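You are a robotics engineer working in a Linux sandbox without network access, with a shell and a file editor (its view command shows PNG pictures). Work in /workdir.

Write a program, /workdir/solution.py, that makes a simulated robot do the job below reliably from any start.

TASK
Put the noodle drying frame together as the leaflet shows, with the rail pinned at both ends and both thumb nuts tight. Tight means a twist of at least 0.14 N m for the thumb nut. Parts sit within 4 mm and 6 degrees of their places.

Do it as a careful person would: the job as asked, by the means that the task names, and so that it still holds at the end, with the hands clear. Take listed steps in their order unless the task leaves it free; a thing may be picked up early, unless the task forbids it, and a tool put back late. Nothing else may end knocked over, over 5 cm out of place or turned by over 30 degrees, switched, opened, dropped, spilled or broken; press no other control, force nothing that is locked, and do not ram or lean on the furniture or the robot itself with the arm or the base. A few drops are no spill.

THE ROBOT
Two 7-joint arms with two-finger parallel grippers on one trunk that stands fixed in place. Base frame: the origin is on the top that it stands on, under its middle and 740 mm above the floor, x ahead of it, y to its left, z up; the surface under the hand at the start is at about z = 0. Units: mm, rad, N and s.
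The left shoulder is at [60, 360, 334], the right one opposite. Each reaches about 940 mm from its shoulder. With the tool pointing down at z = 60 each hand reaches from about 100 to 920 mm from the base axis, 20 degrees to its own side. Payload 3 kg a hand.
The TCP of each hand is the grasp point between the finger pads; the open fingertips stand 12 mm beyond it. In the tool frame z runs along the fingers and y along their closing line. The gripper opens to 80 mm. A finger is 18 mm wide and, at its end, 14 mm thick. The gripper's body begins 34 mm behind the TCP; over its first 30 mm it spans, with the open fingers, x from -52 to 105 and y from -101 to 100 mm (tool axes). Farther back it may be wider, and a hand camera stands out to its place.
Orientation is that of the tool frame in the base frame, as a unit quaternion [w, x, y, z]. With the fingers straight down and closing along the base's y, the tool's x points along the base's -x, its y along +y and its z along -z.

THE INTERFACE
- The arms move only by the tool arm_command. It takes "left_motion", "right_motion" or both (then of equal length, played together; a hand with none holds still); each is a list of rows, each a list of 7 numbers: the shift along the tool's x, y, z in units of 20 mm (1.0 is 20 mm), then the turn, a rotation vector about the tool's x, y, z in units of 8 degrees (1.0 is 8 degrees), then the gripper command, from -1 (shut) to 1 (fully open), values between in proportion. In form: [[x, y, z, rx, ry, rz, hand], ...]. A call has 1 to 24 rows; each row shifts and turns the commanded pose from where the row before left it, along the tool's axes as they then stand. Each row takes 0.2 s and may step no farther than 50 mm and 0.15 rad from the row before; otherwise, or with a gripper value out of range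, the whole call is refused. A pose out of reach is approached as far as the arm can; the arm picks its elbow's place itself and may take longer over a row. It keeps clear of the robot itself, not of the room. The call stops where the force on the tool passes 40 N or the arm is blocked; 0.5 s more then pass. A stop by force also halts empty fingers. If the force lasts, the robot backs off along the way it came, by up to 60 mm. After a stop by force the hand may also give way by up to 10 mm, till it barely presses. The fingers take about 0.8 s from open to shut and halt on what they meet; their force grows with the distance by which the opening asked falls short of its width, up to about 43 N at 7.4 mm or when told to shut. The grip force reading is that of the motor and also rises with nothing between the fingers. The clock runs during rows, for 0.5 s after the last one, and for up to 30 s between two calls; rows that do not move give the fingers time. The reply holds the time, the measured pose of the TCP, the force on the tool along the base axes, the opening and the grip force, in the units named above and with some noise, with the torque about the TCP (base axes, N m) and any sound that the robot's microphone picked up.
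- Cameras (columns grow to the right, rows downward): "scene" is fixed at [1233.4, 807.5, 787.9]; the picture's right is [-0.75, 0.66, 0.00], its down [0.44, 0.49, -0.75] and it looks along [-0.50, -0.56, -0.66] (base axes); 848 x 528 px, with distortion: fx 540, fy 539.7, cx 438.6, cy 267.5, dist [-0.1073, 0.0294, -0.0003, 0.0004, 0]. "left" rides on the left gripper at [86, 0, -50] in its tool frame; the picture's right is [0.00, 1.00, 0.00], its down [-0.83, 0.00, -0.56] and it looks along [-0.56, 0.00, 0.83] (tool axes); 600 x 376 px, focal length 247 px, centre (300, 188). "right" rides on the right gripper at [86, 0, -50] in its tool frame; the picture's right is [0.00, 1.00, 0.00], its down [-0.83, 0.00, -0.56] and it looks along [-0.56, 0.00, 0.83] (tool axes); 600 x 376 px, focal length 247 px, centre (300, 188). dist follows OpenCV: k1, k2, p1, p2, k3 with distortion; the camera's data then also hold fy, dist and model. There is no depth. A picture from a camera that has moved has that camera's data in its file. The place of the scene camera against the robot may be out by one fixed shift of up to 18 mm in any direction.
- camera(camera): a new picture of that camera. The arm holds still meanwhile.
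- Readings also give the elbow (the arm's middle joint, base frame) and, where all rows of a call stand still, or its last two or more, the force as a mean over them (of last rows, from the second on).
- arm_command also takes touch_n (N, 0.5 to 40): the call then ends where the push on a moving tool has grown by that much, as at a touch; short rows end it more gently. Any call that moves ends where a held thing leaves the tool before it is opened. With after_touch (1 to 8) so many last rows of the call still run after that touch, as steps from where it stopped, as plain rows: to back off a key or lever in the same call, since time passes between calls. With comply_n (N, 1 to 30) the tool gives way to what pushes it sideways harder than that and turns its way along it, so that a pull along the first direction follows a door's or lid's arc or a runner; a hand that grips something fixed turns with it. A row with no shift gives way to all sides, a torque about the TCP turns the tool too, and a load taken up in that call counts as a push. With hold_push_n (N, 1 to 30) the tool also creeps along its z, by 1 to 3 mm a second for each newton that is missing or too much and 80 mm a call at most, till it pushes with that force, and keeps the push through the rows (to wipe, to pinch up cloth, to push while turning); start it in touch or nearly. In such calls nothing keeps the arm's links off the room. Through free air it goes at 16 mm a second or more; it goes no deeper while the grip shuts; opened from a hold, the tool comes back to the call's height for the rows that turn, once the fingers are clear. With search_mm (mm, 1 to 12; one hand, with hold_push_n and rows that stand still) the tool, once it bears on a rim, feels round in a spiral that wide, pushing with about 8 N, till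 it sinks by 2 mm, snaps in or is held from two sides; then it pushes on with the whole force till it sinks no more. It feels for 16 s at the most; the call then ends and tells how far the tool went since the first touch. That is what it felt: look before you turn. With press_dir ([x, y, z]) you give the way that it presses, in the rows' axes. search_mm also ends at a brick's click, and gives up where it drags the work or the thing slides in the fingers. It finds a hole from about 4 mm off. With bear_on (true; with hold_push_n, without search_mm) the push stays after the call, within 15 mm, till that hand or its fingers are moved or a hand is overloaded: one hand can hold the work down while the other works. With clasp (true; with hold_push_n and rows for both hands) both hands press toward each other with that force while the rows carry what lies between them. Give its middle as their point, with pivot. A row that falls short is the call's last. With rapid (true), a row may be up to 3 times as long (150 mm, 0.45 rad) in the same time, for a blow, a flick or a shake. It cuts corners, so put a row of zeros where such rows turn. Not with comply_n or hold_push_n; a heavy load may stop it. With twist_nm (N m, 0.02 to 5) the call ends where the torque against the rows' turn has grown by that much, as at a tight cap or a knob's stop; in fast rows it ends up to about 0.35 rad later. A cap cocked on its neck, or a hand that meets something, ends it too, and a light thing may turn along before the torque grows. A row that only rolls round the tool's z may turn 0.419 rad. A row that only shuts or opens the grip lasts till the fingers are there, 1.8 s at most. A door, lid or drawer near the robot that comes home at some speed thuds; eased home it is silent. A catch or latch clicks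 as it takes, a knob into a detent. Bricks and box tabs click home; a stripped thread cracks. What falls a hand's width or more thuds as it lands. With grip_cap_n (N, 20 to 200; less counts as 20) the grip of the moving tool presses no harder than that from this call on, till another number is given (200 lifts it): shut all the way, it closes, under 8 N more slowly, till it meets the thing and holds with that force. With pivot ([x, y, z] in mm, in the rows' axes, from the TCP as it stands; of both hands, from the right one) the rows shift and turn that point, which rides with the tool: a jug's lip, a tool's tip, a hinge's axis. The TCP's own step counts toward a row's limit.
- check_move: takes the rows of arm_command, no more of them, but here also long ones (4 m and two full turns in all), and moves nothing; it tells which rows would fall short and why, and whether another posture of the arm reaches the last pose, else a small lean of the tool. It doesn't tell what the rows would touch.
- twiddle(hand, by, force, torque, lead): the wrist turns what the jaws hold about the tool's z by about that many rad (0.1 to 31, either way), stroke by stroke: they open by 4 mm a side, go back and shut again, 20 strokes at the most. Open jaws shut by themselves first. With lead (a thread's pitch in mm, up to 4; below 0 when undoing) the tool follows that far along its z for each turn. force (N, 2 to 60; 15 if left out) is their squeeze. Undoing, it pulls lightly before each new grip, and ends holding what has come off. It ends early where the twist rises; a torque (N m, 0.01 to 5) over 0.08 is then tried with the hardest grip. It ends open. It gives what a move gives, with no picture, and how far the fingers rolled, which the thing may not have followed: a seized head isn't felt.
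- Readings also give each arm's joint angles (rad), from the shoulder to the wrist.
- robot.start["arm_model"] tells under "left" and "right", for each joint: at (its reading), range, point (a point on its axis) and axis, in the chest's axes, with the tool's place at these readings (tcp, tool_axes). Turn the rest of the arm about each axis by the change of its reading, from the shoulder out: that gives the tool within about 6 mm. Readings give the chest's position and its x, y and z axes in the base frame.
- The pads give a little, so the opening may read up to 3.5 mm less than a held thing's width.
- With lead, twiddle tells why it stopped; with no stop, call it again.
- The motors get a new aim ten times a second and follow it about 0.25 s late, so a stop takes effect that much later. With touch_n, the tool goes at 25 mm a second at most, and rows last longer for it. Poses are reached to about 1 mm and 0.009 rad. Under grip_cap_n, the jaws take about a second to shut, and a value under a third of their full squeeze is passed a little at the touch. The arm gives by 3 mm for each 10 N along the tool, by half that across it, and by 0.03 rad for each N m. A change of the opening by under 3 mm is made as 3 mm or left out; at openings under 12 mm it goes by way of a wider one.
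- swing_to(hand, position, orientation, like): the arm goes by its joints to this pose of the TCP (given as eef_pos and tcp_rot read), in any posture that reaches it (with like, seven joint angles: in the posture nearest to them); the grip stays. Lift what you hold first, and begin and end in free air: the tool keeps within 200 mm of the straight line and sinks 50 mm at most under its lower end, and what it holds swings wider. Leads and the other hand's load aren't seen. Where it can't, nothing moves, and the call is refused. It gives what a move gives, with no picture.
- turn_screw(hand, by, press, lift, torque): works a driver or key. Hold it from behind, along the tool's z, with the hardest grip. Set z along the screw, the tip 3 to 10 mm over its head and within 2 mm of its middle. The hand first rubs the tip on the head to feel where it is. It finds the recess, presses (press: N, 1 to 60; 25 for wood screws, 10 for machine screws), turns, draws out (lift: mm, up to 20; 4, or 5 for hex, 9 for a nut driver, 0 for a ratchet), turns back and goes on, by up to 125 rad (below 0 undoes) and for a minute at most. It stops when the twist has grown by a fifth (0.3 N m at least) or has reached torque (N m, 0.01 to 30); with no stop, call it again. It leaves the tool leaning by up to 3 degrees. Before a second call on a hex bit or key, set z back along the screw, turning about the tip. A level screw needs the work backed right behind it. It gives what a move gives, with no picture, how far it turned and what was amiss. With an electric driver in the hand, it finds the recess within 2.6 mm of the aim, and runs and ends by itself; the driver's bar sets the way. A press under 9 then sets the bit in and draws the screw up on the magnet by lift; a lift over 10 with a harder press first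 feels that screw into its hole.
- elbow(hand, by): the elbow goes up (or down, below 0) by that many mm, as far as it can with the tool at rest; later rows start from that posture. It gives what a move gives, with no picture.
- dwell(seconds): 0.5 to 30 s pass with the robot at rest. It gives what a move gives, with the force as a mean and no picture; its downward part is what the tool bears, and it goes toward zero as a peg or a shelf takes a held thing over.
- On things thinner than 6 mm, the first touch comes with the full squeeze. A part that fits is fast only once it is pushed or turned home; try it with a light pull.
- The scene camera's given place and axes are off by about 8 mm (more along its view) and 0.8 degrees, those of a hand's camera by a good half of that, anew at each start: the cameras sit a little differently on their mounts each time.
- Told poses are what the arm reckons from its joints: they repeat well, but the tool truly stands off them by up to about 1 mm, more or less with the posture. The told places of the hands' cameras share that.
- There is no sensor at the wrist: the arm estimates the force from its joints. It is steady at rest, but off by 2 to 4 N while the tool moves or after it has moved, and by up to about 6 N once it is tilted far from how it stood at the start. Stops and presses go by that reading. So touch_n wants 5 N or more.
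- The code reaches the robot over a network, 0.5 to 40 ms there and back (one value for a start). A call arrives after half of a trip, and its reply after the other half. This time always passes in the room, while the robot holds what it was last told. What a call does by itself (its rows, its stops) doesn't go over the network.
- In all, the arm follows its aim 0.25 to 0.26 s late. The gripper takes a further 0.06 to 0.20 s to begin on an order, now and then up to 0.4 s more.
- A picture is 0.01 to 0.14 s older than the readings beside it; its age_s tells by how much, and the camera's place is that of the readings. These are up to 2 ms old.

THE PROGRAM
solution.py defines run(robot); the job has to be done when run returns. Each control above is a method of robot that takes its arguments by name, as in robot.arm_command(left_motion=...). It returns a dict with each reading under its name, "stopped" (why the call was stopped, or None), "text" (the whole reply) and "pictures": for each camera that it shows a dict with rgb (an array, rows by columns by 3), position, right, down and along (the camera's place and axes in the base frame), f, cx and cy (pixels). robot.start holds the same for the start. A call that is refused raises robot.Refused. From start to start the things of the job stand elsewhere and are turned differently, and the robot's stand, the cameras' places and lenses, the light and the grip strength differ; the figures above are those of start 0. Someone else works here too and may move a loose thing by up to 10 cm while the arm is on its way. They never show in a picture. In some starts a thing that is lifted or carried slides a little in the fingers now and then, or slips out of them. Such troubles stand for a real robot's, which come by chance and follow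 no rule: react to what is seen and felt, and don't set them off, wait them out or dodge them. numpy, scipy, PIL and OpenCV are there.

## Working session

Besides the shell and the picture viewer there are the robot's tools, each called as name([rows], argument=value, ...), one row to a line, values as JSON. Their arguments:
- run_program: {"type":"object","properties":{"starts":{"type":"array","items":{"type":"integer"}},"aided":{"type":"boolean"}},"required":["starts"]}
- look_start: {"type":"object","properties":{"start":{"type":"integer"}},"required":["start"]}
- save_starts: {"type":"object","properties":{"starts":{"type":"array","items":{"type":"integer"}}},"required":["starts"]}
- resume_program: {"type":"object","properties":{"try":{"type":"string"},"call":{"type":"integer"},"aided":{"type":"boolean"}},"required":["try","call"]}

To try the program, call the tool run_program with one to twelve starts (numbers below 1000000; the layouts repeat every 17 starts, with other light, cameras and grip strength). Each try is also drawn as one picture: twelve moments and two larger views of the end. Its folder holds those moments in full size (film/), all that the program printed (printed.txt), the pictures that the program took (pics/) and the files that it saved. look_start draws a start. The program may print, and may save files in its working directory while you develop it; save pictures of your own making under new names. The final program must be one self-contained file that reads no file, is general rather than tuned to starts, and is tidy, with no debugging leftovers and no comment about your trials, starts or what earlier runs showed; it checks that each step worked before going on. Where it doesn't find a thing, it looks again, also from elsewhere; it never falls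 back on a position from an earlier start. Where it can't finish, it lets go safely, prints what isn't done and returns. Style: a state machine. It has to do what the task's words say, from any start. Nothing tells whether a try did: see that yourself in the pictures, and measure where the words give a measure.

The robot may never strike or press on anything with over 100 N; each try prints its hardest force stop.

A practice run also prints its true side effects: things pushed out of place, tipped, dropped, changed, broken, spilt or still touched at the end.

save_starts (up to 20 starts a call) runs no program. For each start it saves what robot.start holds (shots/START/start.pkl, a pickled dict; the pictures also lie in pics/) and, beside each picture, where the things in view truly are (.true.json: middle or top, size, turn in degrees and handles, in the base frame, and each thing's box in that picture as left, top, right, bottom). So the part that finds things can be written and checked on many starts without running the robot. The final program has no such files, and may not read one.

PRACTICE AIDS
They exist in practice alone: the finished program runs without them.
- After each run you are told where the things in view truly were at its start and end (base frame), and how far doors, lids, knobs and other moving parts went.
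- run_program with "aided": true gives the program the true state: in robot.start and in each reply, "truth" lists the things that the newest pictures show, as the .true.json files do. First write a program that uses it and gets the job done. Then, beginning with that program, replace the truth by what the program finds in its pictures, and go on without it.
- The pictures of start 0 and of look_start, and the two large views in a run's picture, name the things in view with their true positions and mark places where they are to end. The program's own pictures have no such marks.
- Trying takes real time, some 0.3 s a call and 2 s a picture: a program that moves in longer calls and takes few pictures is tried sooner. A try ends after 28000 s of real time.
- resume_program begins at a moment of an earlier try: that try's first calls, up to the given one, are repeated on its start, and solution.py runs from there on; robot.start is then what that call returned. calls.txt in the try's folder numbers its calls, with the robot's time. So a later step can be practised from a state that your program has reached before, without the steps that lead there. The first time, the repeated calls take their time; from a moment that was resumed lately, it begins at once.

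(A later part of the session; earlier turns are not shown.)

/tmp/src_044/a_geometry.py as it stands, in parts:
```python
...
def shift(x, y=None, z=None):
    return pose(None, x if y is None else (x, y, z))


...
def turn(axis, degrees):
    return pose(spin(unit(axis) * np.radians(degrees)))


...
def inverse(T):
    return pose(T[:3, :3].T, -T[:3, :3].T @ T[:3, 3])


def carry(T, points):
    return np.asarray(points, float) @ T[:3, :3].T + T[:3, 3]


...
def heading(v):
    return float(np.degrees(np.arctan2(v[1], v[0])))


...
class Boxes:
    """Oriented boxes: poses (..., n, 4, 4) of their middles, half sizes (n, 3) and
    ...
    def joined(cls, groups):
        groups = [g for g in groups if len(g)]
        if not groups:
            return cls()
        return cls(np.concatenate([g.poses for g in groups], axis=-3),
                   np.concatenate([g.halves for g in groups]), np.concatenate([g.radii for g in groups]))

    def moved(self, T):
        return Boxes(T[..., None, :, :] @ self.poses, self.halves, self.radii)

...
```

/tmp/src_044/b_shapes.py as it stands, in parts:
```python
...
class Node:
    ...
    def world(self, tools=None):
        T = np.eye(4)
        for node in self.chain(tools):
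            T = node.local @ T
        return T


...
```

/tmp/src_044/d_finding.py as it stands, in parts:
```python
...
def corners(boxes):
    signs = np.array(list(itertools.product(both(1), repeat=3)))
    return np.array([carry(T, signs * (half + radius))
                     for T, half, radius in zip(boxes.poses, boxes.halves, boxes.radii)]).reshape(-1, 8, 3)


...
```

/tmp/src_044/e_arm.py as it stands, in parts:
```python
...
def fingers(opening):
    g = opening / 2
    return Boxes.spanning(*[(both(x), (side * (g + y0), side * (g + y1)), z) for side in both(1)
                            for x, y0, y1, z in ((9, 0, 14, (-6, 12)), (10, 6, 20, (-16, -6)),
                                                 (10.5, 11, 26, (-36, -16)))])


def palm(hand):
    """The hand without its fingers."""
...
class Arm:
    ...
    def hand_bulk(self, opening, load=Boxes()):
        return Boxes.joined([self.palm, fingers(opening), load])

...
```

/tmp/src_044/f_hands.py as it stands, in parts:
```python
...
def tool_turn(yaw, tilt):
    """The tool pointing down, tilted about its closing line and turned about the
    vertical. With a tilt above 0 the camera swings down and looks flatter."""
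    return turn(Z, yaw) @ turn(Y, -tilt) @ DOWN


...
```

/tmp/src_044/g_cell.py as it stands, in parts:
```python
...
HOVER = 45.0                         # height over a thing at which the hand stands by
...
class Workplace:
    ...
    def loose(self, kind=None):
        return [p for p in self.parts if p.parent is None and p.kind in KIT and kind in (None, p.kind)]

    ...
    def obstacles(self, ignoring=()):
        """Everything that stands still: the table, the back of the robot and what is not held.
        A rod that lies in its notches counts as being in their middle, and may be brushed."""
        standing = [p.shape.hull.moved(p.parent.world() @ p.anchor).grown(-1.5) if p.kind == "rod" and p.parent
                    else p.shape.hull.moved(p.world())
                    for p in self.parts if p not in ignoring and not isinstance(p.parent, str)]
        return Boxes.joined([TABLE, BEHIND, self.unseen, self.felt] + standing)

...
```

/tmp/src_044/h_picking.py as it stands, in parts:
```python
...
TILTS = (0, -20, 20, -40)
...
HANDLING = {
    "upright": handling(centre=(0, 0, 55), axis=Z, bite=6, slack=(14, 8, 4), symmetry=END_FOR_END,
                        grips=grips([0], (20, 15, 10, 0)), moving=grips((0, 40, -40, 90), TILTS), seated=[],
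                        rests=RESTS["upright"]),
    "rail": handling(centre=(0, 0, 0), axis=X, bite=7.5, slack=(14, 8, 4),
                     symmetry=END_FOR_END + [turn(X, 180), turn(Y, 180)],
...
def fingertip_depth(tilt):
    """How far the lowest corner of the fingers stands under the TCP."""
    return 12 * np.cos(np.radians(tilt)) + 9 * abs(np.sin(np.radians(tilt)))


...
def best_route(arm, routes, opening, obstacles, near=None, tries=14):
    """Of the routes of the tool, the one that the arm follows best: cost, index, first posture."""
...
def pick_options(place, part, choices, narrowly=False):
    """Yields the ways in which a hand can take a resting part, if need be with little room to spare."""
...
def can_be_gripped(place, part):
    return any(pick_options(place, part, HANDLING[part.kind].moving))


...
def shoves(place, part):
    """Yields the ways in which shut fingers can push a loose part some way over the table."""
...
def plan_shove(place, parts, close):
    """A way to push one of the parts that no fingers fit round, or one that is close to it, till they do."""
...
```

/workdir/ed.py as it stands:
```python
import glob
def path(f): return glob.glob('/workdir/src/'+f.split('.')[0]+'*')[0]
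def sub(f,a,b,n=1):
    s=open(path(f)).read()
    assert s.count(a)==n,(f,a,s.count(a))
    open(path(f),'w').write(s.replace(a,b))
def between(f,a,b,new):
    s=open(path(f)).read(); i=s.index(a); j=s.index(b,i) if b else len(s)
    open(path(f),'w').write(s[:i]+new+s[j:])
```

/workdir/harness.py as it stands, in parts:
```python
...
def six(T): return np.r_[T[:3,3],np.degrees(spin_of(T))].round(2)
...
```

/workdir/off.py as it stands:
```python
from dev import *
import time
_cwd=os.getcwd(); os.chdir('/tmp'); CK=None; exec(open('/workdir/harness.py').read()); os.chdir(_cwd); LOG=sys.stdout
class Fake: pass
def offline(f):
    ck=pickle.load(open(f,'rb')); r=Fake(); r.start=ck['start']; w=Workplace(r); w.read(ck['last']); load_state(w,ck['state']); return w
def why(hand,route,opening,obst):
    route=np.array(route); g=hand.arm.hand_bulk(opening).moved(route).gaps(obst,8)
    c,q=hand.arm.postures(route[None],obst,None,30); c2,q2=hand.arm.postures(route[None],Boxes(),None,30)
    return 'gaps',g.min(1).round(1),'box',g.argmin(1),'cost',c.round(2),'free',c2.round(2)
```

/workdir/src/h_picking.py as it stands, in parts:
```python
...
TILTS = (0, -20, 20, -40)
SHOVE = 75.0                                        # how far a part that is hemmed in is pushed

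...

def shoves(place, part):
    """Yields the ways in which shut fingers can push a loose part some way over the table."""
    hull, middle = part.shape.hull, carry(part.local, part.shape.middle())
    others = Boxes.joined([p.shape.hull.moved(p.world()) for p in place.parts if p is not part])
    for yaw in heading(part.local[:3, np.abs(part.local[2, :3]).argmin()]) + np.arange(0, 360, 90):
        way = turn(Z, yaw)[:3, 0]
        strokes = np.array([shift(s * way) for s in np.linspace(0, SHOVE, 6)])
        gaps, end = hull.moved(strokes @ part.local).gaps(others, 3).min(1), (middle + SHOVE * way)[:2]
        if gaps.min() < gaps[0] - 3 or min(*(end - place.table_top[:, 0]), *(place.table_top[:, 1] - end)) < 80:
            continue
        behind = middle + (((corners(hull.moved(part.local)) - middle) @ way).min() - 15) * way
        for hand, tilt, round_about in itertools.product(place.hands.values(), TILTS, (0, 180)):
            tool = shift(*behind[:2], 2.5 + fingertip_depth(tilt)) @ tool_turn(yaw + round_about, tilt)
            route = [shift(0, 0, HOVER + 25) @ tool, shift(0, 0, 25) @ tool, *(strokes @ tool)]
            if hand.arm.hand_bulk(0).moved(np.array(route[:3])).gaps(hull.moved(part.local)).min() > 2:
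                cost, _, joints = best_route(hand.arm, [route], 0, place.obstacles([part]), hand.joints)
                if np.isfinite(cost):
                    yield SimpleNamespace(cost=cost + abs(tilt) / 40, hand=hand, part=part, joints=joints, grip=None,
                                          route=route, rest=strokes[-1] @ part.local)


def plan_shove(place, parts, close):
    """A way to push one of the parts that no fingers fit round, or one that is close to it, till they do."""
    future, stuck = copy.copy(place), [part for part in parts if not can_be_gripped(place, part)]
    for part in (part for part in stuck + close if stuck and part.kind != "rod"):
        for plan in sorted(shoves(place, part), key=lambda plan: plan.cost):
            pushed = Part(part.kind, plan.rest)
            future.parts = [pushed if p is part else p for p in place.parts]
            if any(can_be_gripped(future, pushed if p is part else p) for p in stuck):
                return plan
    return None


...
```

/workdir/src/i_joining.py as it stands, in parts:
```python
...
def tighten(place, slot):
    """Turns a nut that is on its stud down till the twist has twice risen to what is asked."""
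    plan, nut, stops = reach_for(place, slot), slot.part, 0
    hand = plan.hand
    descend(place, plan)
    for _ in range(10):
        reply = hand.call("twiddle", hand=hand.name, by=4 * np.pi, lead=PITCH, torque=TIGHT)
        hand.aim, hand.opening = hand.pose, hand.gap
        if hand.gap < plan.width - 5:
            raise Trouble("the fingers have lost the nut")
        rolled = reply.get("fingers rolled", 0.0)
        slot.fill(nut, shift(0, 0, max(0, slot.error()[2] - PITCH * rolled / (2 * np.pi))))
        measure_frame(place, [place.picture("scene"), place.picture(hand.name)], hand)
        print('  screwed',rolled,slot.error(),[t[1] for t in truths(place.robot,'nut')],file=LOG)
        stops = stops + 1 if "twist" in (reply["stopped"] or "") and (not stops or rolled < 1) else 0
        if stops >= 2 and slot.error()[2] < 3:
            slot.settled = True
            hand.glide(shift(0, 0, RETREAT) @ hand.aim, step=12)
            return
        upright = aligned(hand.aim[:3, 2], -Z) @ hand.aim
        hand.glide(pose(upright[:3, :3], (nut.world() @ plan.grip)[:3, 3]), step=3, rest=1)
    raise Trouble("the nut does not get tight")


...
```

```bash
cd /workdir; grep -h JUDGE runs/044*/log.txt | cut -c1-200; grep -nE "^(STATE|PLAN|TROUBLE|SEEK|GONE|FETCH|CHECKPOINT|SLID|LOOSE)" runs/044_start128/log.txt | cut -c1-260 | grep -vE "STATE (choose|join|pick|relay|settle)" | head -70
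```

```text
JUDGE upright 1.3 1.3 | rail 1.1 | pin 1.8 1.0 | arm 1.9 1.2 | nut 1.2 1.2 | rod 0.4 1.4 0.3 0.9 1.6 2.1 t 1296.5 yaw [-1, -1] [0] [0, -1] [0, 0, 0, 0, 0, 0]
JUDGE upright 1.0 1.0 | rail 2.1 | pin 1.4 1.9 | arm 0.9 0.2 | nut 0.9 0.9 | rod 0.3 1.5 0.7 0.9 1.4 0.8 t 1201.3 yaw [0, -1] [0] [0, 0] [0, 0, 0, 0, 0, 0]
JUDGE upright 1.5 1.1 | rail 1.5 | pin 0.8 268.1 | arm 1.4 2.2 | nut 1.4 231.0 | rod 333.3 325.3 320.0 317.9 321.3 327.5 t 989.2 yaw [0, 0] [0] [-1, 0] [-84, -84, -84, -84, -84, -84]
JUDGE upright 1.0 1.0 | rail 3.0 | pin 2.2 1.9 | arm 1.1 0.8 | nut 0.8 0.8 | rod 0.8 2.3 0.7 0.4 0.3 0.3 t 1330.0 yaw [0, 0] [0] [0, 0] [0, 0, 0, 0, 0, 0]
JUDGE upright 2.0 1.3 | rail 3.0 | pin 3.0 2.6 | arm 1.9 1.2 | nut 1.9 1.2 | rod 1.2 2.7 0.3 1.8 1.4 3.0 t 1327.4 yaw [-1, -1] [0] [-1, -1] [-1, 0, 0, 0, -1, 0]
JUDGE upright 1.6 1.3 | rail 1.1 | pin 268.9 1.1 | arm 1.8 0.5 | nut 1.5 1.2 | rod 0.2 1.0 1.0 0.5 0.7 0.9 t 1171.7 yaw [0, -1] [0] [0, 0] [0, 0, 0, 0, 0, 0]
JUDGE upright 1.1 1.9 | rail 0.5 | pin 2.1 2.5 | arm 1.0 1.0 | nut 1.0 1.8 | rod 2.6 0.8 0.4 1.2 1.4 1.0 t 1201.8 yaw [0, -1] [-1] [0, 0] [0, 0, 0, 0, 0, -1]
JUDGE upright 1.4 1.1 | rail 1.5 | pin 1.2 2.1 | arm 1.3 0.9 | nut 1.3 0.9 | rod 1.6 1.6 0.2 2.1 1.3 1.5 t 1288.2 yaw [0, 0] [0] [1, 0] [0, 0, 0, 0, 0, 0]
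JUDGE upright 1.5 1.5 | rail 1.1 | pin 2.0 0.8 | arm 1.4 1.4 | nut 1.4 1.4 | rod 1.5 1.5 1.1 1.9 1.7 1.3 t 1234.9 yaw [-1, 0] [-1] [-1, -1] [0, 0, -1, 0, 0, 0]
JUDGE upright 1.1 1.1 | rail 1.1 | pin 1.4 1.1 | arm 1.0 1.0 | nut 1.0 1.0 | rod 0.5 0.6 1.5 1.4 1.8 0.7 t 1501.1 yaw [0, 0] [0] [0, 0] [0, 0, 0, 0, 0, 0]
JUDGE upright 1.3 1.5 | rail 2.1 | pin 1.3 2.5 | arm 1.2 1.4 | nut 1.2 1.4 | rod 1.5 1.6 1.7 0.9 2.6 0.8 t 1403.8 yaw [-1, 0] [0] [0, 0] [0, 0, 0, 0, 0, 0]
JUDGE upright 1.3 1.5 | rail 1.5 | pin 2.4 0.6 | arm 1.2 1.4 | nut 1.2 1.4 | rod 1.6 1.5 1.4 0.9 1.7 2.7 t 1278.5 yaw [0, 0] [0] [0, 0] [0, 0, 0, 0, 0, 0]
1:STATE survey
106:CHECKPOINT 00 call 50 cpu 18.0
107:FETCH nut inf True
108:PLAN nut left 0.76 [838.29  78.1    0.  ] [  -0.     -0.     18.68 -175.73    0.    -38.96] [444. 626.   0.] cpu 33.7
139:FETCH nut 1.5507880186543868 True
140:PLAN nut left 0.75 [792.   160.01   0.02] [   0.      0.     17.92 -163.09  -59.36  -21.47] [516. 518.   0.] cpu 45.6
154:TROUBLE the nut has slipped out of the fingers
155:STATE recover
158:STATE inspect
195:SEEK 791.2817235541992 160.72891743980065 [('nut', [444.0, 626.0, 0.0, 0.0, 0.0, 0.0], 0.99), ('nut', [809.02, 174.3, 12.4, 42.55, 82.51, -42.55], 0.96)] []
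196:FETCH nut inf True
197:PLAN pin left 1.24 [829.79 216.07  29.02] [  -0.      0.     18.35 -160.56  -58.44  -28.31] [516. 518.  29.] cpu 58.0
229:FETCH nut inf True
230:PLAN pin left 0.46 [793.71 221.    28.99] [  -3.25   -8.93   18.48 -114.77  -80.36  -55.97] [444. -94.  29.] cpu 68.5
260:FETCH nut inf True
261:PLAN rail left 4.67 [750.14 150.11   9.97] [120.    -0.     4.54   0.   180.     0.02] [ 444. -310.   10.] cpu 74.2
295:FETCH nut inf True
296:PLAN upright left 0.79 [812.86 446.12   7.98] [  -8.87   -0.     55.   -147.45   -0.02 -103.23] False cpu 92.1
341:CHECKPOINT 01 call 183 cpu 93.3
342:PLAN upright left 0.2 [820.52 372.37   7.99] [  -8.86   -0.     55.   -147.44   -0.02 -103.24] False cpu 93.6
386:CHECKPOINT 02 call 207 cpu 94.5
387:PLAN rail right 0.15 [ 444. -310.   10.] [-140.      0.      7.18    0.    155.      0.  ] False cpu 94.9
406:SLID [-123.84   -0.06   65.96    0.01 -154.93    0.  ] [-124.1    -0.15   68.97   -0.04 -153.85   -0.01] 0.41895471399493445 0.8358587781604107
537:CHECKPOINT 03 call 276 cpu 99.3
568:PLAN pin right 0.54 [444. -94.  29.] [   7.36   -4.25   17.79  -31.29 -116.78  -18.07] False cpu 112.0
618:CHECKPOINT 04 call 321 cpu 113.5
619:PLAN pin left 0.32 [516. 518.  29.] [ -2.91   7.99  17.79 108.61 -76.05  62.71] False cpu 115.1
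675:CHECKPOINT 05 call 353 cpu 116.6
676:PLAN arm left 0.21 [722.45 567.98  -0.01] [ -0.     0.    15.   127.28 127.28  -0.  ] False cpu 119.6
700:TROUBLE the arm has slipped out of the fingers
701:STATE recover
704:STATE inspect
738:SEEK 714.521720047016 439.7268986150327 [('nut', [809.02, 174.3, 12.4, 42.55, 82.51, -42.55], 0.96), ('arm', [715.55, 415.04, 13.99, 66.38, 71.09, -66.38], 0.97)] []
739:PLAN arm left 30.14 [639.41 690.13   0.02] [ -0.    -0.    15.   127.28 127.28   0.  ] False cpu 133.8
780:CHECKPOINT 06 call 404 cpu 135.0
781:PLAN arm left 3.35 [715.55 415.04  13.99] [ -6.35  47.    11.   -77.6   54.33 -54.34] [703.78 546.22 108.  ] cpu 141.3
814:PLAN arm left 2.28 [703.78 546.22 108.  ] [  0.     3.8   15.   119.27 119.27 -15.7 ] False cpu 142.6
867:CHECKPOINT 07 call 456 cpu 143.6
868:PLAN nut left 30.03 [444. 626.   0.] [   0.      0.     16.     76.07 -163.14   -0.  ] False cpu 146.3
912:CHECKPOINT 08 call 480 cpu 147.7
997:TROUBLE no nut can be taken to its place
998:STATE recover
1001:STATE inspect
1020:TROUBLE no nut can be taken to its place
1021:STATE recover
1024:STATE inspect
1043:TROUBLE no nut can be taken to its place
1044:STATE recover
1047:STATE inspect
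1066:TROUBLE no nut can be taken to its place
1067:STATE recover
1070:STATE inspect
1089:TROUBLE no nut can be taken to its place
1090:STATE recover
1093:STATE inspect
1112:TROUBLE no nut can be taken to its place
1113:STATE recover
1116:STATE inspect
1135:TROUBLE no nut can be taken to its place
1136:STATE recover
1139:STATE inspect
1158:TROUBLE no nut can be taken to its place
1159:STATE recover
1162:STATE inspect
1181:TROUBLE no nut can be taken to its place
```

```bash
cd /workdir && grep -nE "screwed|twidd|TROUBLE|REACH" runs/044_start135/log.txt | cut -c1-260 | head -60; grep -h "along" runs/044*/log.txt | grep -v "\[\] \[\]" | wc -l
```

```text
425:REACH rail right 0.37 [-22.1    0.16  -0.03] [-157.     -0.      7.18    0.    155.01    0.02]
715:REACH nut right 0.21 [-0.12 -0.07  6.58] [   0.08   -0.05   16.    -46.43 -173.27   -0.3 ]
718:#382 t=614.9 twidd r [571.6, 57.8, 241.1] F[0.5, -0.4, -1.2] gap 36.0 {'by': 12.57, 'lead': 1.0, 'torque': 0.22} 
725:  screwed 12.566 [-0.22 -0.12  4.6 ] [[571.0, 58.0, 232.0], [515.0, 626.0, 8.0]]
727:#386 t=667.0 twidd r [571.4, 57.2, 238.9] F[0.0, -0.5, 0.0] gap 36.0 {'by': 12.57, 'lead': 1.0, 'torque': 0.22} 
734:  screwed 12.566 [-0.21 -0.03  2.43] [[571.0, 58.0, 230.0], [515.0, 626.0, 8.0]]
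736:#390 t=727.0 twidd r [571.3, 58.2, 237.2] F[1.9, -0.6, 0.0] gap 36.2 {'by': 12.57, 'lead': 1.0, 'torque': 0.22} STOP the twist at the wrist rose to the
744:  screwed 12.025 [-0.21  0.07  0.45] [[571.0, 58.0, 228.0], [515.0, 626.0, 8.0]]
746:#394 t=770.5 twidd r [571.2, 57.9, 236.7] F[1.7, -1.3, -0.8] gap 36.5 {'by': 12.57, 'lead': 1.0, 'torque': 0.22} STOP the twist at the wrist rose to the
755:  screwed 2.705 [-0.12  0.01  0.36] [[571.0, 58.0, 228.0], [515.0, 626.0, 8.0]]
757:#398 t=786.8 twidd r [571.1, 57.8, 237.6] F[0.6, -1.0, -0.2] gap 38.5 {'by': 12.57, 'lead': 1.0, 'torque': 0.22} STOP the twist at the wrist rose to the
766:  screwed 0.733 [-0.18  0.1   0.27] [[571.0, 58.0, 228.0], [515.0, 626.0, 8.0]]
768:#402 t=824.2 twidd r [571.1, 57.1, 236.8] F[0.4, -0.7, -0.1] gap 37.4 {'by': 12.57, 'lead': 1.0, 'torque': 0.22} STOP the twist at the wrist rose to the
778:  screwed 2.688 [-0.18  0.02  0.31] [[571.0, 58.0, 228.0], [515.0, 626.0, 8.0]]
780:#406 t=840.4 twidd r [570.9, 58.0, 236.3] F[0.7, -1.4, -0.2] gap 39.2 {'by': 12.57, 'lead': 1.0, 'torque': 0.22} STOP the twist at the wrist rose to the
789:  screwed 0.681 [-0.17  0.07  0.31] [[571.0, 58.0, 228.0], [515.0, 626.0, 8.0]]
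791:#410 t=869.4 twidd r [571.2, 58.4, 236.2] F[1.7, -1.1, 0.1] gap 36.4 {'by': 12.57, 'lead': 1.0, 'torque': 0.22} STOP the twist at the wrist rose to the
799:  screwed 2.793 [-0.21 -0.07  0.48] [[571.0, 58.0, 228.0], [515.0, 626.0, 8.0]]
801:#414 t=885.2 twidd r [571.2, 57.4, 237.0] F[1.3, -1.8, -0.2] gap 38.2 {'by': 12.57, 'lead': 1.0, 'torque': 0.22} STOP the twist at the wrist rose to the
810:  screwed 0.681 [-0.18  0.01  0.47] [[571.0, 58.0, 228.0], [515.0, 626.0, 8.0]]
812:#418 t=920.5 twidd r [571.3, 58.4, 236.0] F[1.5, -1.0, -0.7] gap 36.2 {'by': 12.57, 'lead': 1.0, 'torque': 0.22} STOP the twist at the wrist rose to the
820:  screwed 2.688 [-0.19  0.12  0.3 ] [[571.0, 58.0, 228.0], [515.0, 626.0, 8.0]]
822:TROUBLE the nut does not get tight
863:REACH rail left 1.17 [-2.09 -0.19 -0.16] [ 157.     -0.      3.8     0.05 -101.99   -0.06]
893:REACH nut right 0.31 [-0.06 -0.05  0.93] [  0.02   0.    16.   163.06 -76.04  -0.22]
896:#461 t=988.1 twidd r [570.8, 58.7, 236.9] F[1.3, -1.2, -0.1] gap 38.5 {'by': 12.57, 'lead': 1.0, 'torque': 0.22} STOP the twist at the wrist rose to the
904:  screwed 0.489 [ 0.02 -0.08  1.28] [[571.0, 58.0, 228.0], [515.0, 626.0, 8.0]]
906:#465 t=1004.4 twidd r [572.8, 58.2, 237.4] F[2.1, -1.5, 0.0] gap 38.3 {'by': 12.57, 'lead': 1.0, 'torque': 0.22} STOP the twist at the wrist rose to the
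914:  screwed 0.785 [ 0.07 -0.06  1.5 ] [[571.0, 58.0, 228.0], [515.0, 626.0, 8.0]]
925:REACH arm right 0.32 [-0.05  0.37  0.25] [  -0.01    0.01   17.    127.27 -127.27    0.22]
996:REACH nut left 0.0 [ 0.   -0.06  6.66] [   0.09   -0.11   16.    -75.68 -162.32   -0.71]
999:#512 t=1101.5 twidd l [621.2, 280.8, 241.9] F[-0.6, -0.2, 1.0] gap 38.5 {'by': 12.57, 'lead': 1.0, 'torque': 0.22} 
1006:  screwed 12.566 [ 0.28 -0.01  5.05] [[571.0, 58.0, 228.0], [623.0, 282.0, 232.0]]
1008:#516 t=1153.1 twidd l [622.4, 280.9, 238.6] F[0.7, 0.8, 0.2] gap 38.5 {'by': 12.57, 'lead': 1.0, 'torque': 0.22} 
1016:  screwed 12.566 [ 0.22 -0.02  3.02] [[571.0, 58.0, 228.0], [623.0, 282.0, 230.0]]
1018:#520 t=1205.7 twidd l [622.0, 281.3, 236.6] F[0.3, 0.6, -0.7] gap 38.3 {'by': 12.57, 'lead': 1.0, 'torque': 0.22} 
1025:  screwed 12.566 [ 0.2  -0.04  1.09] [[571.0, 58.0, 228.0], [623.0, 282.0, 228.0]]
1027:#524 t=1220.7 twidd l [623.1, 282.2, 237.3] F[2.0, -0.2, 0.3] gap 38.0 {'by': 12.57, 'lead': 1.0, 'torque': 0.22} STOP the twist at the wrist rose to the
1034:  screwed 0.367 [ 0.08 -0.1   1.18] [[571.0, 58.0, 228.0], [623.0, 282.0, 228.0]]
1036:#528 t=1244.6 twidd l [624.1, 281.2, 236.9] F[1.0, 0.6, -0.3] gap 36.5 {'by': 12.57, 'lead': 1.0, 'torque': 0.22} STOP the twist at the wrist rose to the
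1043:  screwed 0.768 [0.34 0.01 1.  ] [[571.0, 58.0, 228.0], [623.0, 282.0, 228.0]]
1055:REACH arm left 0.02 [-0.24 -0.24  0.15] [ -0.1   -0.01  17.   126.82 126.82   1.17]
231
```

```bash
cd /workdir && sed -n 736,748p runs/044_start135/log.txt | cut -c1-420; cat > t3_.py <<'EOF'
from off import *
w=offline('runs/044_start128/ck_08.pkl')
for p in w.parts:
    if p.parent is None: print(p.kind,six(p.local))
nut=w.loose('nut')[0]
print(nut.local.round(2))
t=time.time()
ops=list(pick_options(w,nut,HANDLING['nut'].moving)); print(len(ops),time.time()-t)
for o in ops: print(o.hand.name,round(o.cost,2),o.opening,six(nut.local@o.grip),six(inverse(o.grip)))
ops=list(pick_options(w,nut,HANDLING['nut'].moving,narrowly=True)); print(len(ops),time.time()-t)
print([ (round(p.cost,2)) for p in shoves(w,nut)])
EOF
python3 t3_.py; ls runs/044_start128/v0[23]*.pkl | tr '\n' ' '; sed -n 154,197p runs/044_start128/log.txt | grep "= v"
```

```text
#390 t=727.0 twidd r [571.3, 58.2, 237.2] F[1.9, -0.6, 0.0] gap 36.2 {'by': 12.57, 'lead': 1.0, 'torque': 0.22} STOP the twist at the wrist rose to the
     fingers rolled: 12.025 | strokes: 7
   near right [0.332, 0.461, 0.408, 1.723, -0.215, 0.998, -0.761] [60. 33. 24. 60. 60. 60. 60. 60. 60. 60.]
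#391 camera scene
   = v111s
#392 camera right
   = v112r
  fit plank 0.99/164 upright 0.86/51,0.96/33 rail 0.70/51 arm 0.87/46,0.92/439 pin 1.00/15,0.73/3 nut 0.87/94
  screwed 12.025 [-0.21  0.07  0.45] [[571.0, 58.0, 228.0], [515.0, 626.0, 8.0]]
#393 t=728.3 arm_c r [571.3, 58.2, 237.1] F[1.8, -0.6, -0.1] gap 36.2 {'rows': 2} 
#394 t=770.5 twidd r [571.2, 57.9, 236.7] F[1.7, -1.3, -0.8] gap 36.5 {'by': 12.57, 'lead': 1.0, 'torque': 0.22} STOP the twist at the wrist rose to the
     fingers rolled: 2.705 | strokes: 6
   near right [0.363, 0.454, 0.368, 1.728, -0.187, 0.99, -0.522] [60. 29. 20. 60. 60. 60. 60. 60. 60. 60.]
leaflet [470.85 180.28   0.01   0.01  -0.01 -13.47]
plank [661.18 152.99   0.02   0.     0.    91.73]
block [831.13 241.36   0.13   0.01   0.    87.36]
rod [680.08 -93.57  16.04   0.    -0.     8.41]
rod [ 685.12 -135.38   16.05    0.     -0.      8.36]
rod [ 691.41 -177.07   16.04   -0.      0.01    8.35]
rod [ 709.74 -301.81   16.02    0.     -0.      8.36]
rod [ 703.94 -262.44   16.05    0.     -0.01    8.35]
rod [ 697.49 -218.6    16.07    0.     -0.01    8.35]
nut [809.02 174.3   12.4   42.55  82.51 -42.55]
[[ -0.     0.81   0.58 809.02]
 [  0.     0.58  -0.81 174.3 ]
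 [ -1.     0.    -0.    12.4 ]
 [  0.     0.     0.     1.  ]]
0 0.1647968292236328
0 0.31917881965637207
[]
runs/044_start128/v020l.pkl runs/044_start128/v021s.pkl runs/044_start128/v022l.pkl runs/044_start128/v023l.pkl runs/044_start128/v024s.pkl runs/044_start128/v025l.pkl runs/044_start128/v026s.pkl runs/044_start128/v027l.pkl runs/044_start128/v028l.pkl runs/044_start128/v029s.pkl runs/044_start128/v030l.pkl runs/044_start128/v031s.pkl runs/044_start128/v032l.pkl runs/044_start128/v033l.pkl runs/044_start128/v034s.pkl runs/044_start128/v035l.pkl runs/044_start128/v036s.pkl runs/044_start128/v037l.pkl runs/044_start128/v038l.pkl runs/044_start128/v039s.pkl    = v019l
   = v020l
   = v021s
   = v022l
   = v023l
   = v024s
```

```bash
cd /workdir && grep -nE "^(PLAN|TROUBLE|SEEK|GONE|FETCH|CHECKPOINT)" runs/043_start115/log.txt | cut -c1-240 | head -40; cat src/e_arm.py | sed -n 1,241p
```

```text
69:CHECKPOINT 00 call 49 cpu 16.2
70:FETCH nut inf False
71:PLAN nut left 6.92 [893.88  72.87  -0.  ] [ -2.82   1.03  23.98 160.56 -28.31  58.44] [444. 626.   0.] cpu 38.5
84:TROUBLE the nut has slipped out of the fingers
124:SEEK 892.9173105856764 73.28153443469047 [('nut', [854.74, -28.59, 0.0, -0.0, -0.0, 0.0], 0.99), ('nut', [887.24, 108.39, 16.0, -0.0, 180.0, -0.0], 0.97)] []
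125:FETCH nut inf True
126:PLAN nut right 2.38 [854.74 -28.59   0.  ] [  -2.82   -1.03   18.99 -163.66  -28.86  -51.6 ] [ 624. -418.    0.] cpu 59.7
165:FETCH nut inf True
166:PLAN upright left 0.61 [861.51 334.91   8.01] [  -8.84   -0.     55.   -147.44   -0.01 -103.24] False cpu 83.6
216:CHECKPOINT 01 call 132 cpu 84.6
217:PLAN upright left 0.2 [804.78 403.16   8.02] [  -8.83   -0.     55.   -147.44   -0.02 -103.24] False cpu 85.0
259:CHECKPOINT 02 call 154 cpu 86.0
260:PLAN rail right 3.38 [800.26 100.63   9.94] [-140.     -0.      6.9     0.    160.      0.02] False cpu 86.2
427:CHECKPOINT 03 call 233 cpu 91.1
455:PLAN pin left 3.06 [756.85 119.21  29.  ] [   3.25    8.93   18.48   76.18 -108.79   37.15] False cpu 101.0
505:CHECKPOINT 04 call 277 cpu 102.3
506:PLAN pin left 0.39 [751.72 237.64  29.  ] [  0.     8.5   17.79  90.73 -90.73  52.38] False cpu 103.7
559:CHECKPOINT 05 call 309 cpu 105.3
560:PLAN arm left 0.22 [719.17 637.82   0.01] [  -0.     -0.     15.   -127.28 -127.28   -0.  ] False cpu 107.5
605:CHECKPOINT 06 call 334 cpu 108.4
606:PLAN arm left 0.07 [611.92 533.34   0.02] [   0.     -0.     15.   -127.28 -127.28   -0.  ] False cpu 108.7
649:CHECKPOINT 07 call 357 cpu 110.0
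650:PLAN nut right 30.1 [ 624. -418.    0.] [  0.     0.    16.   163.14 -76.07   0.  ] False cpu 114.8
696:CHECKPOINT 08 call 383 cpu 116.4
783:TROUBLE no nut can be taken to its place
807:TROUBLE no nut can be taken to its place
830:TROUBLE no nut can be taken to its place
853:TROUBLE no nut can be taken to its place
877:TROUBLE no nut can be taken to its place
900:TROUBLE no nut can be taken to its place
924:TROUBLE no nut can be taken to its place
947:TROUBLE no nut can be taken to its place
970:TROUBLE no nut can be taken to its place
# ----------------------------------------------------------------------------
# The arms: kinematics, bulk and paths
# ----------------------------------------------------------------------------

DOWN = pose(np.diag([-1.0, 1.0, -1.0]))
OPEN = 80.0


def fingers(opening):
    g = opening / 2
    return Boxes.spanning(*[(both(x), (side * (g + y0), side * (g + y1)), z) for side in both(1)
                            for x, y0, y1, z in ((9, 0, 14, (-6, 12)), (10, 6, 20, (-16, -6)),
                                                 (10.5, 11, 26, (-36, -16)))])


def palm(hand):
    """The hand without its fingers."""
    knob = (-48, 48 if hand == "left" else -48, -130)
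    return Boxes.joined([
        Boxes.spanning((both(20), both(102), (-120, -34)), rounded=6),
        Boxes.spanning(((-52, -28), both(16), (-82, -45))),
        Boxes([shift(87, 0, -66) @ turn(Y, -34)], [(14, 14, 14)]),
        Boxes.capsule((20, 0, -92), (80, 0, -72), 7),
        Boxes.spanning((both(44), both(44), (-185, -95)), rounded=28),
        Boxes.capsule((0, 0, -134), knob, 26)])


class Arm:
    """An arm whose links and palm are padded by the room that they are to be given."""

    LEVERS = np.array([800, 800, 500, 600, 330, 330, 200.0])

    def __init__(self, start, hand, link_room=8.0, palm_room=3.0):
        model = start["arm_model"][hand]
        chest = pose(np.array(start["chest axes"], float).T, start["chest position"])
        self.hand = hand
        self.rest = np.array(model["at"], float)
        self.low, self.high = np.array(model["range"], float).T
        self.points = carry(chest, model["point"])
        self.axes = unit(np.array(model["axis"], float) @ chest[:3, :3].T)
        self.crosses = np.array([np.cross(np.eye(3), a) for a in self.axes])
        self.tool = chest @ pose(Rotation.from_matrix(np.array(model["tool_axes"]).T).as_matrix(), model["tcp"])
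        self.palm = palm(hand).grown(palm_room)
        self.links = self.link_capsules(link_room)
        self.base = Boxes.capsule(self.points[0], self.points[0] * (1, 1, 0), 100)
        self.random = np.random.default_rng(0)

    def link_capsules(self, room):
        """(joint, capsules) of the links, as they stand at the model's own readings."""
        shoulder, _, upper, elbow, wrist, _, flange = self.points
        up, forward = unit(upper - shoulder), -self.axes[4] * np.sign(self.axes[4] @ (elbow - wrist))
        tool_z = self.tool[:3, 2]
        out = unit(flange - wrist - tool_z * ((flange - wrist) @ tool_z))
        mirror = -1 if self.hand == "left" else 1
        side = mirror * np.cross(out, tool_z)
        hinge = mirror * np.cross(unit(elbow - upper), -up)
        head = wrist + 88 * out
        layout = [(1, shoulder, upper - 90 * up, 64),
                  (2, upper - 90 * up, elbow + 45 * hinge, 62), (2, elbow - 60 * hinge, elbow + 60 * hinge, 58),
                  (3, elbow - 45 * hinge, wrist - 290 * forward, 60),
                  (4, wrist - 290 * forward, wrist - 200 * forward + 10 * side, 57),
                  (4, wrist - 190 * forward + 40 * side, wrist - 90 * forward + 85 * side, 44),
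                  (4, wrist - 90 * forward + 85 * side, wrist + 85 * side, 46),
                  (4, wrist - 5 * side, wrist + 80 * side, 54),
                  (5, wrist, head - 10 * tool_z, 52), (5, head + 10 * tool_z, head - 38 * tool_z, 48)]
        return [(joint, Boxes.capsule(a, b, radius + room)) for joint, a, b, radius in layout]

    def motions(self, q):
        """How each link has moved from the model's posture: (..., 7, 4, 4)."""
        angle = (np.asarray(q, float) - self.rest)[..., None, None]
        R = np.eye(3) + np.sin(angle) * self.crosses + (1 - np.cos(angle)) * (self.crosses @ self.crosses)
        G = np.zeros(R.shape[:-2] + (4, 4))
        G[..., :3, :3], G[..., 3, 3] = R, 1
        G[..., :3, 3] = self.points - (R @ self.points[..., None])[..., 0]
        for j in range(1, 7):
            G[..., j, :, :] = G[..., j - 1, :, :] @ G[..., j, :, :]
        return G

    def forward(self, q):
        return self.motions(q)[..., 6, :, :] @ self.tool

    def jacobian(self, q):
        """The tool's poses and Jacobians, with lengths in units of 300 mm."""
        G = self.motions(q)
        T = G[:, 6] @ self.tool
        axes = (G[..., :3, :3] @ self.axes[..., None])[..., 0]
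        points = (G[..., :3, :3] @ self.points[..., None])[..., 0] + G[..., :3, 3]
        J = np.concatenate([np.cross(axes, T[:, None, :3, 3] - points) / 300, axes], axis=2)
        return T, J.transpose(0, 2, 1)

    def solve(self, targets, q, rounds):
        """Joint angles for the target poses, found from q, and which of them were reached."""
        q, busy = q.copy(), np.arange(len(q))
        for _ in range(rounds):
            T, J = self.jacobian(q[busy])
            turned = Rotation.from_matrix(targets[busy, :3, :3] @ T[:, :3, :3].transpose(0, 2, 1))
            error = np.hstack([(targets[busy, :3, 3] - T[:, :3, 3]) / 300, turned.as_rotvec()])
            size = np.linalg.norm(error, axis=1)
            far = size > 1e-3
            busy, J, error, size = busy[far], J[far], error[far], size[far, None, None]
            if not len(busy):
                break
            damped = J @ J.transpose(0, 2, 1) + np.eye(6) * (1e-4 + 0.05 * np.minimum(size, 1))
            step = (J.transpose(0, 2, 1) @ np.linalg.solve(damped, error[..., None]))[..., 0]
            step /= np.maximum(np.abs(step).max(1, keepdims=True) / 0.5, 1)
            q[busy] = np.clip(q[busy] + step, self.low + 0.05, self.high - 0.05)
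        reached = np.ones(len(q), bool)
        reached[busy] = False
        return q, reached

    def seeds(self, targets, count):
        way = targets[:, :2, 3] - self.points[0, :2]
        bearing = np.arctan2(way[:, 1], way[:, 0]) * self.axes[0, 2]
        q = np.tile([0, 0.5, 0, 1.8, 0, 0.8, 0], (len(targets), count, 1))
        swivel = self.random.uniform(-1, 1, count)
        q[..., 0], q[..., 2] = bearing[:, None] - 0.8 * swivel, swivel
        q[..., 4] = self.random.permutation(np.linspace(-2.2, 2.2, count))
        q[..., 6] = self.random.permutation(np.linspace(self.low[6] + 0.6, self.high[6] - 0.6, count))
        return q

    def link_bulk(self, q):
        G = self.motions(q)
        return Boxes.joined([boxes.moved(G[..., joint, :, :]) for joint, boxes in self.links])

    def hand_bulk(self, opening, load=Boxes()):
        return Boxes.joined([self.palm, fingers(opening), load])

    def bulk(self, q, hand_bulk):
        return Boxes.joined([self.link_bulk(q), hand_bulk.moved(self.forward(q))])

    def strain(self, q):
        """How awkward postures are: near a joint's limit, stretched out or near singular."""
        room = np.minimum(q - self.low, self.high - q)
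        J = self.jacobian(q)[1]
        agility = np.sqrt(np.maximum(np.linalg.eigvalsh(J @ J.transpose(0, 2, 1))[:, 0], 0))
        cost = (12 * (np.maximum(0.55 - room, 0) ** 2).sum(1) + 4 * np.maximum(1.1 - q[:, 3], 0) ** 2
                + 0.25 * q[:, 2] ** 2 + 0.05 * q[:, 4] ** 2 + 40 * np.maximum(0.25 - agility, 0) ** 2)
        return np.where((room.min(1) < 0.15) | (q[:, 3] < 0.68) | (agility < 0.05), np.inf, cost)

    def postures(self, routes, obstacles, near=None, tries=14):
        """For routes (n, waypoints, 4, 4) of the tool: the cost of the best way to
        follow each (inf if there is none) and its joint angles at the waypoints.
        Where the links only just fail to keep clear, more postures are tried."""
        count, steps = routes.shape[:2]
        seeds = self.seeds(routes[:, 0], tries)
        if near is not None:
            seeds[:, 0] = near
        owner = np.repeat(np.arange(count), tries)
        q, cost = np.zeros((len(owner), steps, 7)), np.zeros(len(owner))
        alive, last = np.arange(len(owner)), seeds.reshape(-1, 7)
        for k in range(steps):
            if not len(alive):
                break
            found, reached = self.solve(routes[owner[alive], k], last, 15 if k else 35)
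            if k:
                reached &= np.abs(found - last).max(1) < 0.9
            alive, last = alive[reached], found[reached]
            if len(alive):
                cost[alive] = np.maximum(cost[alive], self.strain(last))
                fine = np.isfinite(cost[alive])
                alive, last = alive[fine], last[fine]
                q[alive, k] = last
        total = np.full(len(owner), np.inf)
        if len(alive):
            gap = self.link_bulk(q[alive]).gaps(obstacles, 35).min((1, 2))
            total[alive] = np.where(gap > 0, cost[alive] + (1 - gap / 35) ** 2 * 1.5, np.inf)
            if near is not None:
                total[alive] += 0.04 * ((q[alive, 0] - near) ** 2).sum(1)
        best = total.reshape(count, tries).argmin(1) + np.arange(count) * tries
        costs, joints = total[best], q[best]
        if len(alive) and -15 < gap.max() <= 0 and tries < 50:
            close = np.unique(owner[alive][gap > -15])
            costs[close], joints[close] = self.postures(routes[close], obstacles, near, 80)
        return costs, joints

    def path(self, start, goal, hand_bulk, obstacles, over=None, margin=16.0):
        """Joint waypoints from start to goal that keep clear of the obstacles, or None.
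        If it easily can, the tool stays over the area ((x0, x1), (y0, y1))."""
        levers = self.LEVERS + np.linalg.norm(hand_bulk.poses[:, :3, 3], axis=1).max() * (np.arange(7) > 3) * 0.5

        def gaps(q):
            bulk = self.bulk(q, hand_bulk)
            gap = bulk.gaps(obstacles, margin)
            own = len(self.links)
            gap[:, own:] = np.minimum(gap[:, own:], hand_bulk.moved(self.forward(q)).gaps(self.base, margin))
            return gap

        ends = gaps(np.array([start, goal]))
        places = self.forward(np.array([start, goal]))[:, :3, 3]

        def free(a, b, area=None):
            q = np.linspace(a, b, int(length((b - a) * levers) / 14) + 2)
            if area is not None:
                track, bounds = self.forward(q)[:, :2, 3], np.vstack([places[:, :2], np.transpose(area)])
                if (track < bounds.min(0) - 10).any() or (track > bounds.max(0) + 10).any():
                    return False
            need = np.minimum(margin, np.minimum(*[
                gap + 0.08 * np.maximum(np.linalg.norm((q - end) * levers, axis=1, keepdims=True) - 10, 0)
                for gap, end in zip(ends, (start, goal))])) - 0.5
            return all((gaps(q[k::4]) >= need[k::4]).all() for k in range(min(4, len(q))))

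        def via(share, level, straight):
            """The posture so far along the way, at least this high, and over the straight line if asked."""
            q = start + share * (goal - start)
            T = self.forward(q)
            rise = max(level - T[2, 3], 0)
            spot = np.r_[(places[0] + share * (places[1] - places[0]))[:2], level] if straight else T[:3, 3] + rise * Z
            found, reached = self.solve(pose(T[:3, :3], spot)[None], q[None], 25)
            return found[0] if reached[0] else q + (0, -rise / 700, 0, 0, 0, 0, 0)

        def shortened(points, area=None):
            result, k = [points[0]], 0
            while k < len(points) - 1:
                k = next(j for j in range(len(points) - 1, k, -1) if j == k + 1 or free(points[k], points[j], area))
                result.append(points[k])
            return result

        top = places[:, 2].max()
        for area in [None] if over is None else [over, None]:
            if free(start, goal, area):
                return [start, goal]
            for level in (top, *(h for h in (120, 200, 280, 360, 440) if h > top + 20)):
                shares = (0, 0.5, 1) if area is None else (0, 0.25, 0.5, 0.75, 1)
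                points = [start, *(via(share, level, area is not None) for share in shares), goal]
                if all(free(*leg, area) for leg in zip(points, points[1:])):
                    return shortened(points, area)
        trees = [[start]], [[goal]]
        for k in range(400):
            aim = np.clip(start + (goal - start) * self.random.random() + self.random.normal(0, 0.6, 7),
                          self.low + 0.2, self.high - 0.2)
            grown, other = trees[k % 2], trees[1 - k % 2]
            branch = min(grown, key=lambda b: length((b[-1] - aim) * levers))
            step = aim - branch[-1]
            aim = branch[-1] + step * min(1, self.random.uniform(60, 400) / length(step * levers))
            if free(branch[-1], aim):
                grown.append(branch + [aim])
                meeting = min(other, key=lambda b: length((b[-1] - aim) * levers))
                if free(aim, meeting[-1]):
                    points = grown[-1] + meeting[::-1]
                    return shortened(points[::-1] if k % 2 else points)
        return None
```

```bash
cd /workdir && cat > e_.py <<'EOF'
from ed import *
between('h_','def shoves','def plan_shove','''def shoves(place, part):
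    """Yields the ways in which shut fingers can push a loose part some way over the table."""
    hull, middle = part.shape.hull.moved(part.local), carry(part.local, part.shape.middle())
    others = Boxes.joined([p.shape.hull.moved(p.world()) for p in place.parts if p is not part])
    small = part.kind in ("pin", "nut")
    yaws = heading(part.local[:3, np.abs(part.local[2, :3]).argmin()]) + np.arange(0, 360, 30 if small else 90)
    for yaw, distance in itertools.product(yaws, SHOVES):
        way = turn(Z, yaw)[:3, 0]
        strokes = np.array([shift(s * way) for s in np.linspace(0, distance, 6)])
        gaps, end = hull.moved(strokes).gaps(others, 3).min(1), (middle + distance * way)[:2]
        if gaps.min() < gaps[0] - 3 or min(*(end - place.table_top[:, 0]), *(place.table_top[:, 1] - end)) < 80:
            continue
        rear, routes = middle + ((corners(hull) - middle) @ way).min() * way, []
        for tilt, aside in itertools.product((*TILTS, -55), range(0, 360, 90)):
            spot = rear - (24 if aside % 180 else 15) * way
            tool = shift(*spot[:2], 2.5 + fingertip_depth(tilt)) @ tool_turn(yaw + aside, tilt)
            route = np.array([shift(0, 0, HOVER + 25) @ tool, shift(0, 0, 25) @ tool, *(strokes @ tool)])
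            if Boxes.joined([fingers(0), palm("left")]).moved(route[:3]).gaps(hull).min() > 2:
                routes.append(route)
        for hand in place.hands.values() if routes else ():
            cost, best, joints = best_route(hand.arm, routes, 0, place.obstacles([part]), hand.joints)
            if np.isfinite(cost):
                yield SimpleNamespace(cost=cost - distance / 50, hand=hand, part=part, joints=joints, grip=None,
                                      route=routes[best], rest=strokes[-1] @ part.local)


''')
sub('h_','SHOVE = 75.0                                        # how far','SHOVES = (75.0, 40.0)                               # how far')
sub('i_','''        stops = stops + 1 if "twist" in (reply["stopped"] or "") and (not stops or rolled < 1) else 0
''','''        stops = 1 + stops * (rolled < 1) if "twist" in (reply["stopped"] or "") else 0
''')
EOF
python3 e_.py && cat > t3_.py <<'EOF'
from off import *
for f in ['044_start128/ck_01','044_start128/ck_08','043_start115/ck_01','043_start115/ck_08']:
    w=offline(f'runs/{f}.pkl'); w.moved=[]
    nut=[n for n in w.loose('nut') if n.local[0,3]>790][0]
    print(f,six(nut.local),[six(p.local) for p in w.loose('block')],w.table_top.tolist())
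    t=time.time()
    print(can_be_gripped(w,nut),[(p.hand.name[0],round(p.cost,1),(p.rest-nut.local)[:2,3].round()) for p in shoves(w,nut)],time.time()-t)
    p=plan_shove(w,[nut],[]); print(p and (p.hand.name,p.cost,p.rest[:3,3],six(p.route[2])),time.time()-t)
EOF
python3 t3_.py
```

```text
044_start128/ck_01 [809.02 174.3   12.4   42.55  82.51 -42.55] [array([831.13, 241.36,   0.13,   0.01,   0.  ,  87.36])] [[168.0, 904.0], [-546.0, 834.0]]
False [] 0.534217357635498
None 1.0541911125183105
044_start128/ck_08 [809.02 174.3   12.4   42.55  82.51 -42.55] [array([831.13, 241.36,   0.13,   0.01,   0.  ,  87.36])] [[168.0, 904.0], [-546.0, 834.0]]
False [] 0.530447244644165
None 1.0496373176574707
043_start115/ck_01 [887.24 108.39  16.    -0.   180.    -0.  ] [array([876.71, 171.11,   0.12,   0.  ,   0.  ,  90.21])] [[220.0, 948.0], [-598.0, 794.0]]
False [] 1.1750268936157227
None 2.4014477729797363
043_start115/ck_08 [887.24 108.39  16.    -0.   180.    -0.  ] [array([876.71, 171.11,   0.12,   0.  ,   0.  ,  90.21])] [[220.0, 948.0], [-598.0, 794.0]]
False [] 1.2761967182159424
None 2.5472683906555176
```

```bash
cd /workdir && cat > t3_.py <<'EOF'
from off import *
for f in ['044_start128/ck_01','043_start115/ck_01']:
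    place=w=offline(f'runs/{f}.pkl'); w.moved=[]
    part=[n for n in w.loose('nut') if n.local[0,3]>790][0]
    hull, middle = part.shape.hull.moved(part.local), carry(part.local, part.shape.middle())
    others = Boxes.joined([p.shape.hull.moved(p.world()) for p in place.parts if p is not part])
    for yaw in range(0,360,30):
        distance=40
        way = turn(Z, yaw)[:3, 0]
        strokes = np.array([shift(s * way) for s in np.linspace(0, distance, 6)])
        gaps, end = hull.moved(strokes).gaps(others, 3).min(1), (middle + distance * way)[:2]
        edge=min(*(end - place.table_top[:, 0]), *(place.table_top[:, 1] - end))
        rear= middle + ((corners(hull) - middle) @ way).min() * way
        ok=[]
        for tilt, aside in itertools.product((*TILTS, -55), range(0, 360, 90)):
          for off in (15,24,34,46):
            spot = rear - off * way
            tool = shift(*spot[:2], 2.5 + fingertip_depth(tilt)) @ tool_turn(yaw + aside, tilt)
            route = np.array([shift(0, 0, HOVER + 25) @ tool, shift(0, 0, 25) @ tool, *(strokes @ tool)])
            if Boxes.joined([fingers(0), palm("left")]).moved(route[:3]).gaps(hull).min() > 2:
                for h in w.hands.values():
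                    g=h.arm.hand_bulk(0).moved(route).gaps(place.obstacles([part]),8).min()
                    if g>0.8:
                        c=best_route(h.arm,[route],0,place.obstacles([part]),h.joints)[0]
                        ok.append((h.name[0],tilt,aside,off,round(c,1)))
                break
        print(yaw,round(gaps.min()-gaps[0],1),round(edge),len(ok),[o for o in ok if np.isfinite(o[-1])])
EOF
python3 t3_.py
```

```text
0 0.0 50 12 [('l', 0, 90, 24, np.float64(2.6)), ('l', 0, 270, 24, np.float64(1.0)), ('l', -20, 90, 24, np.float64(0.1))]
30 -9.6 56 6 []
60 -27.3 70 7 []
90 -21.8 90 12 [('l', -20, 0, 24, np.float64(0.3)), ('l', -20, 90, 24, np.float64(0.7)), ('l', -40, 90, 24, np.float64(1.2))]
120 -7.0 110 0 []
150 0.0 125 14 []
180 0.0 130 12 []
210 0.0 125 0 []
240 0.0 110 0 []
270 0.0 90 0 []
300 0.0 70 0 []
330 0.0 56 10 [('l', 0, 90, 24, np.float64(1.7)), ('l', 0, 270, 24, np.float64(1.3)), ('l', -20, 270, 24, np.float64(2.1))]
0 0.0 21 0 []
30 -7.9 26 0 []
60 -13.8 41 0 []
90 -16.6 61 0 []
120 -16.6 81 0 []
150 -15.4 95 0 []
180 -0.1 101 4 []
210 0.0 95 0 []
240 0.0 81 0 []
270 0.0 61 0 []
300 0.0 41 0 []
330 0.0 26 0 []
```

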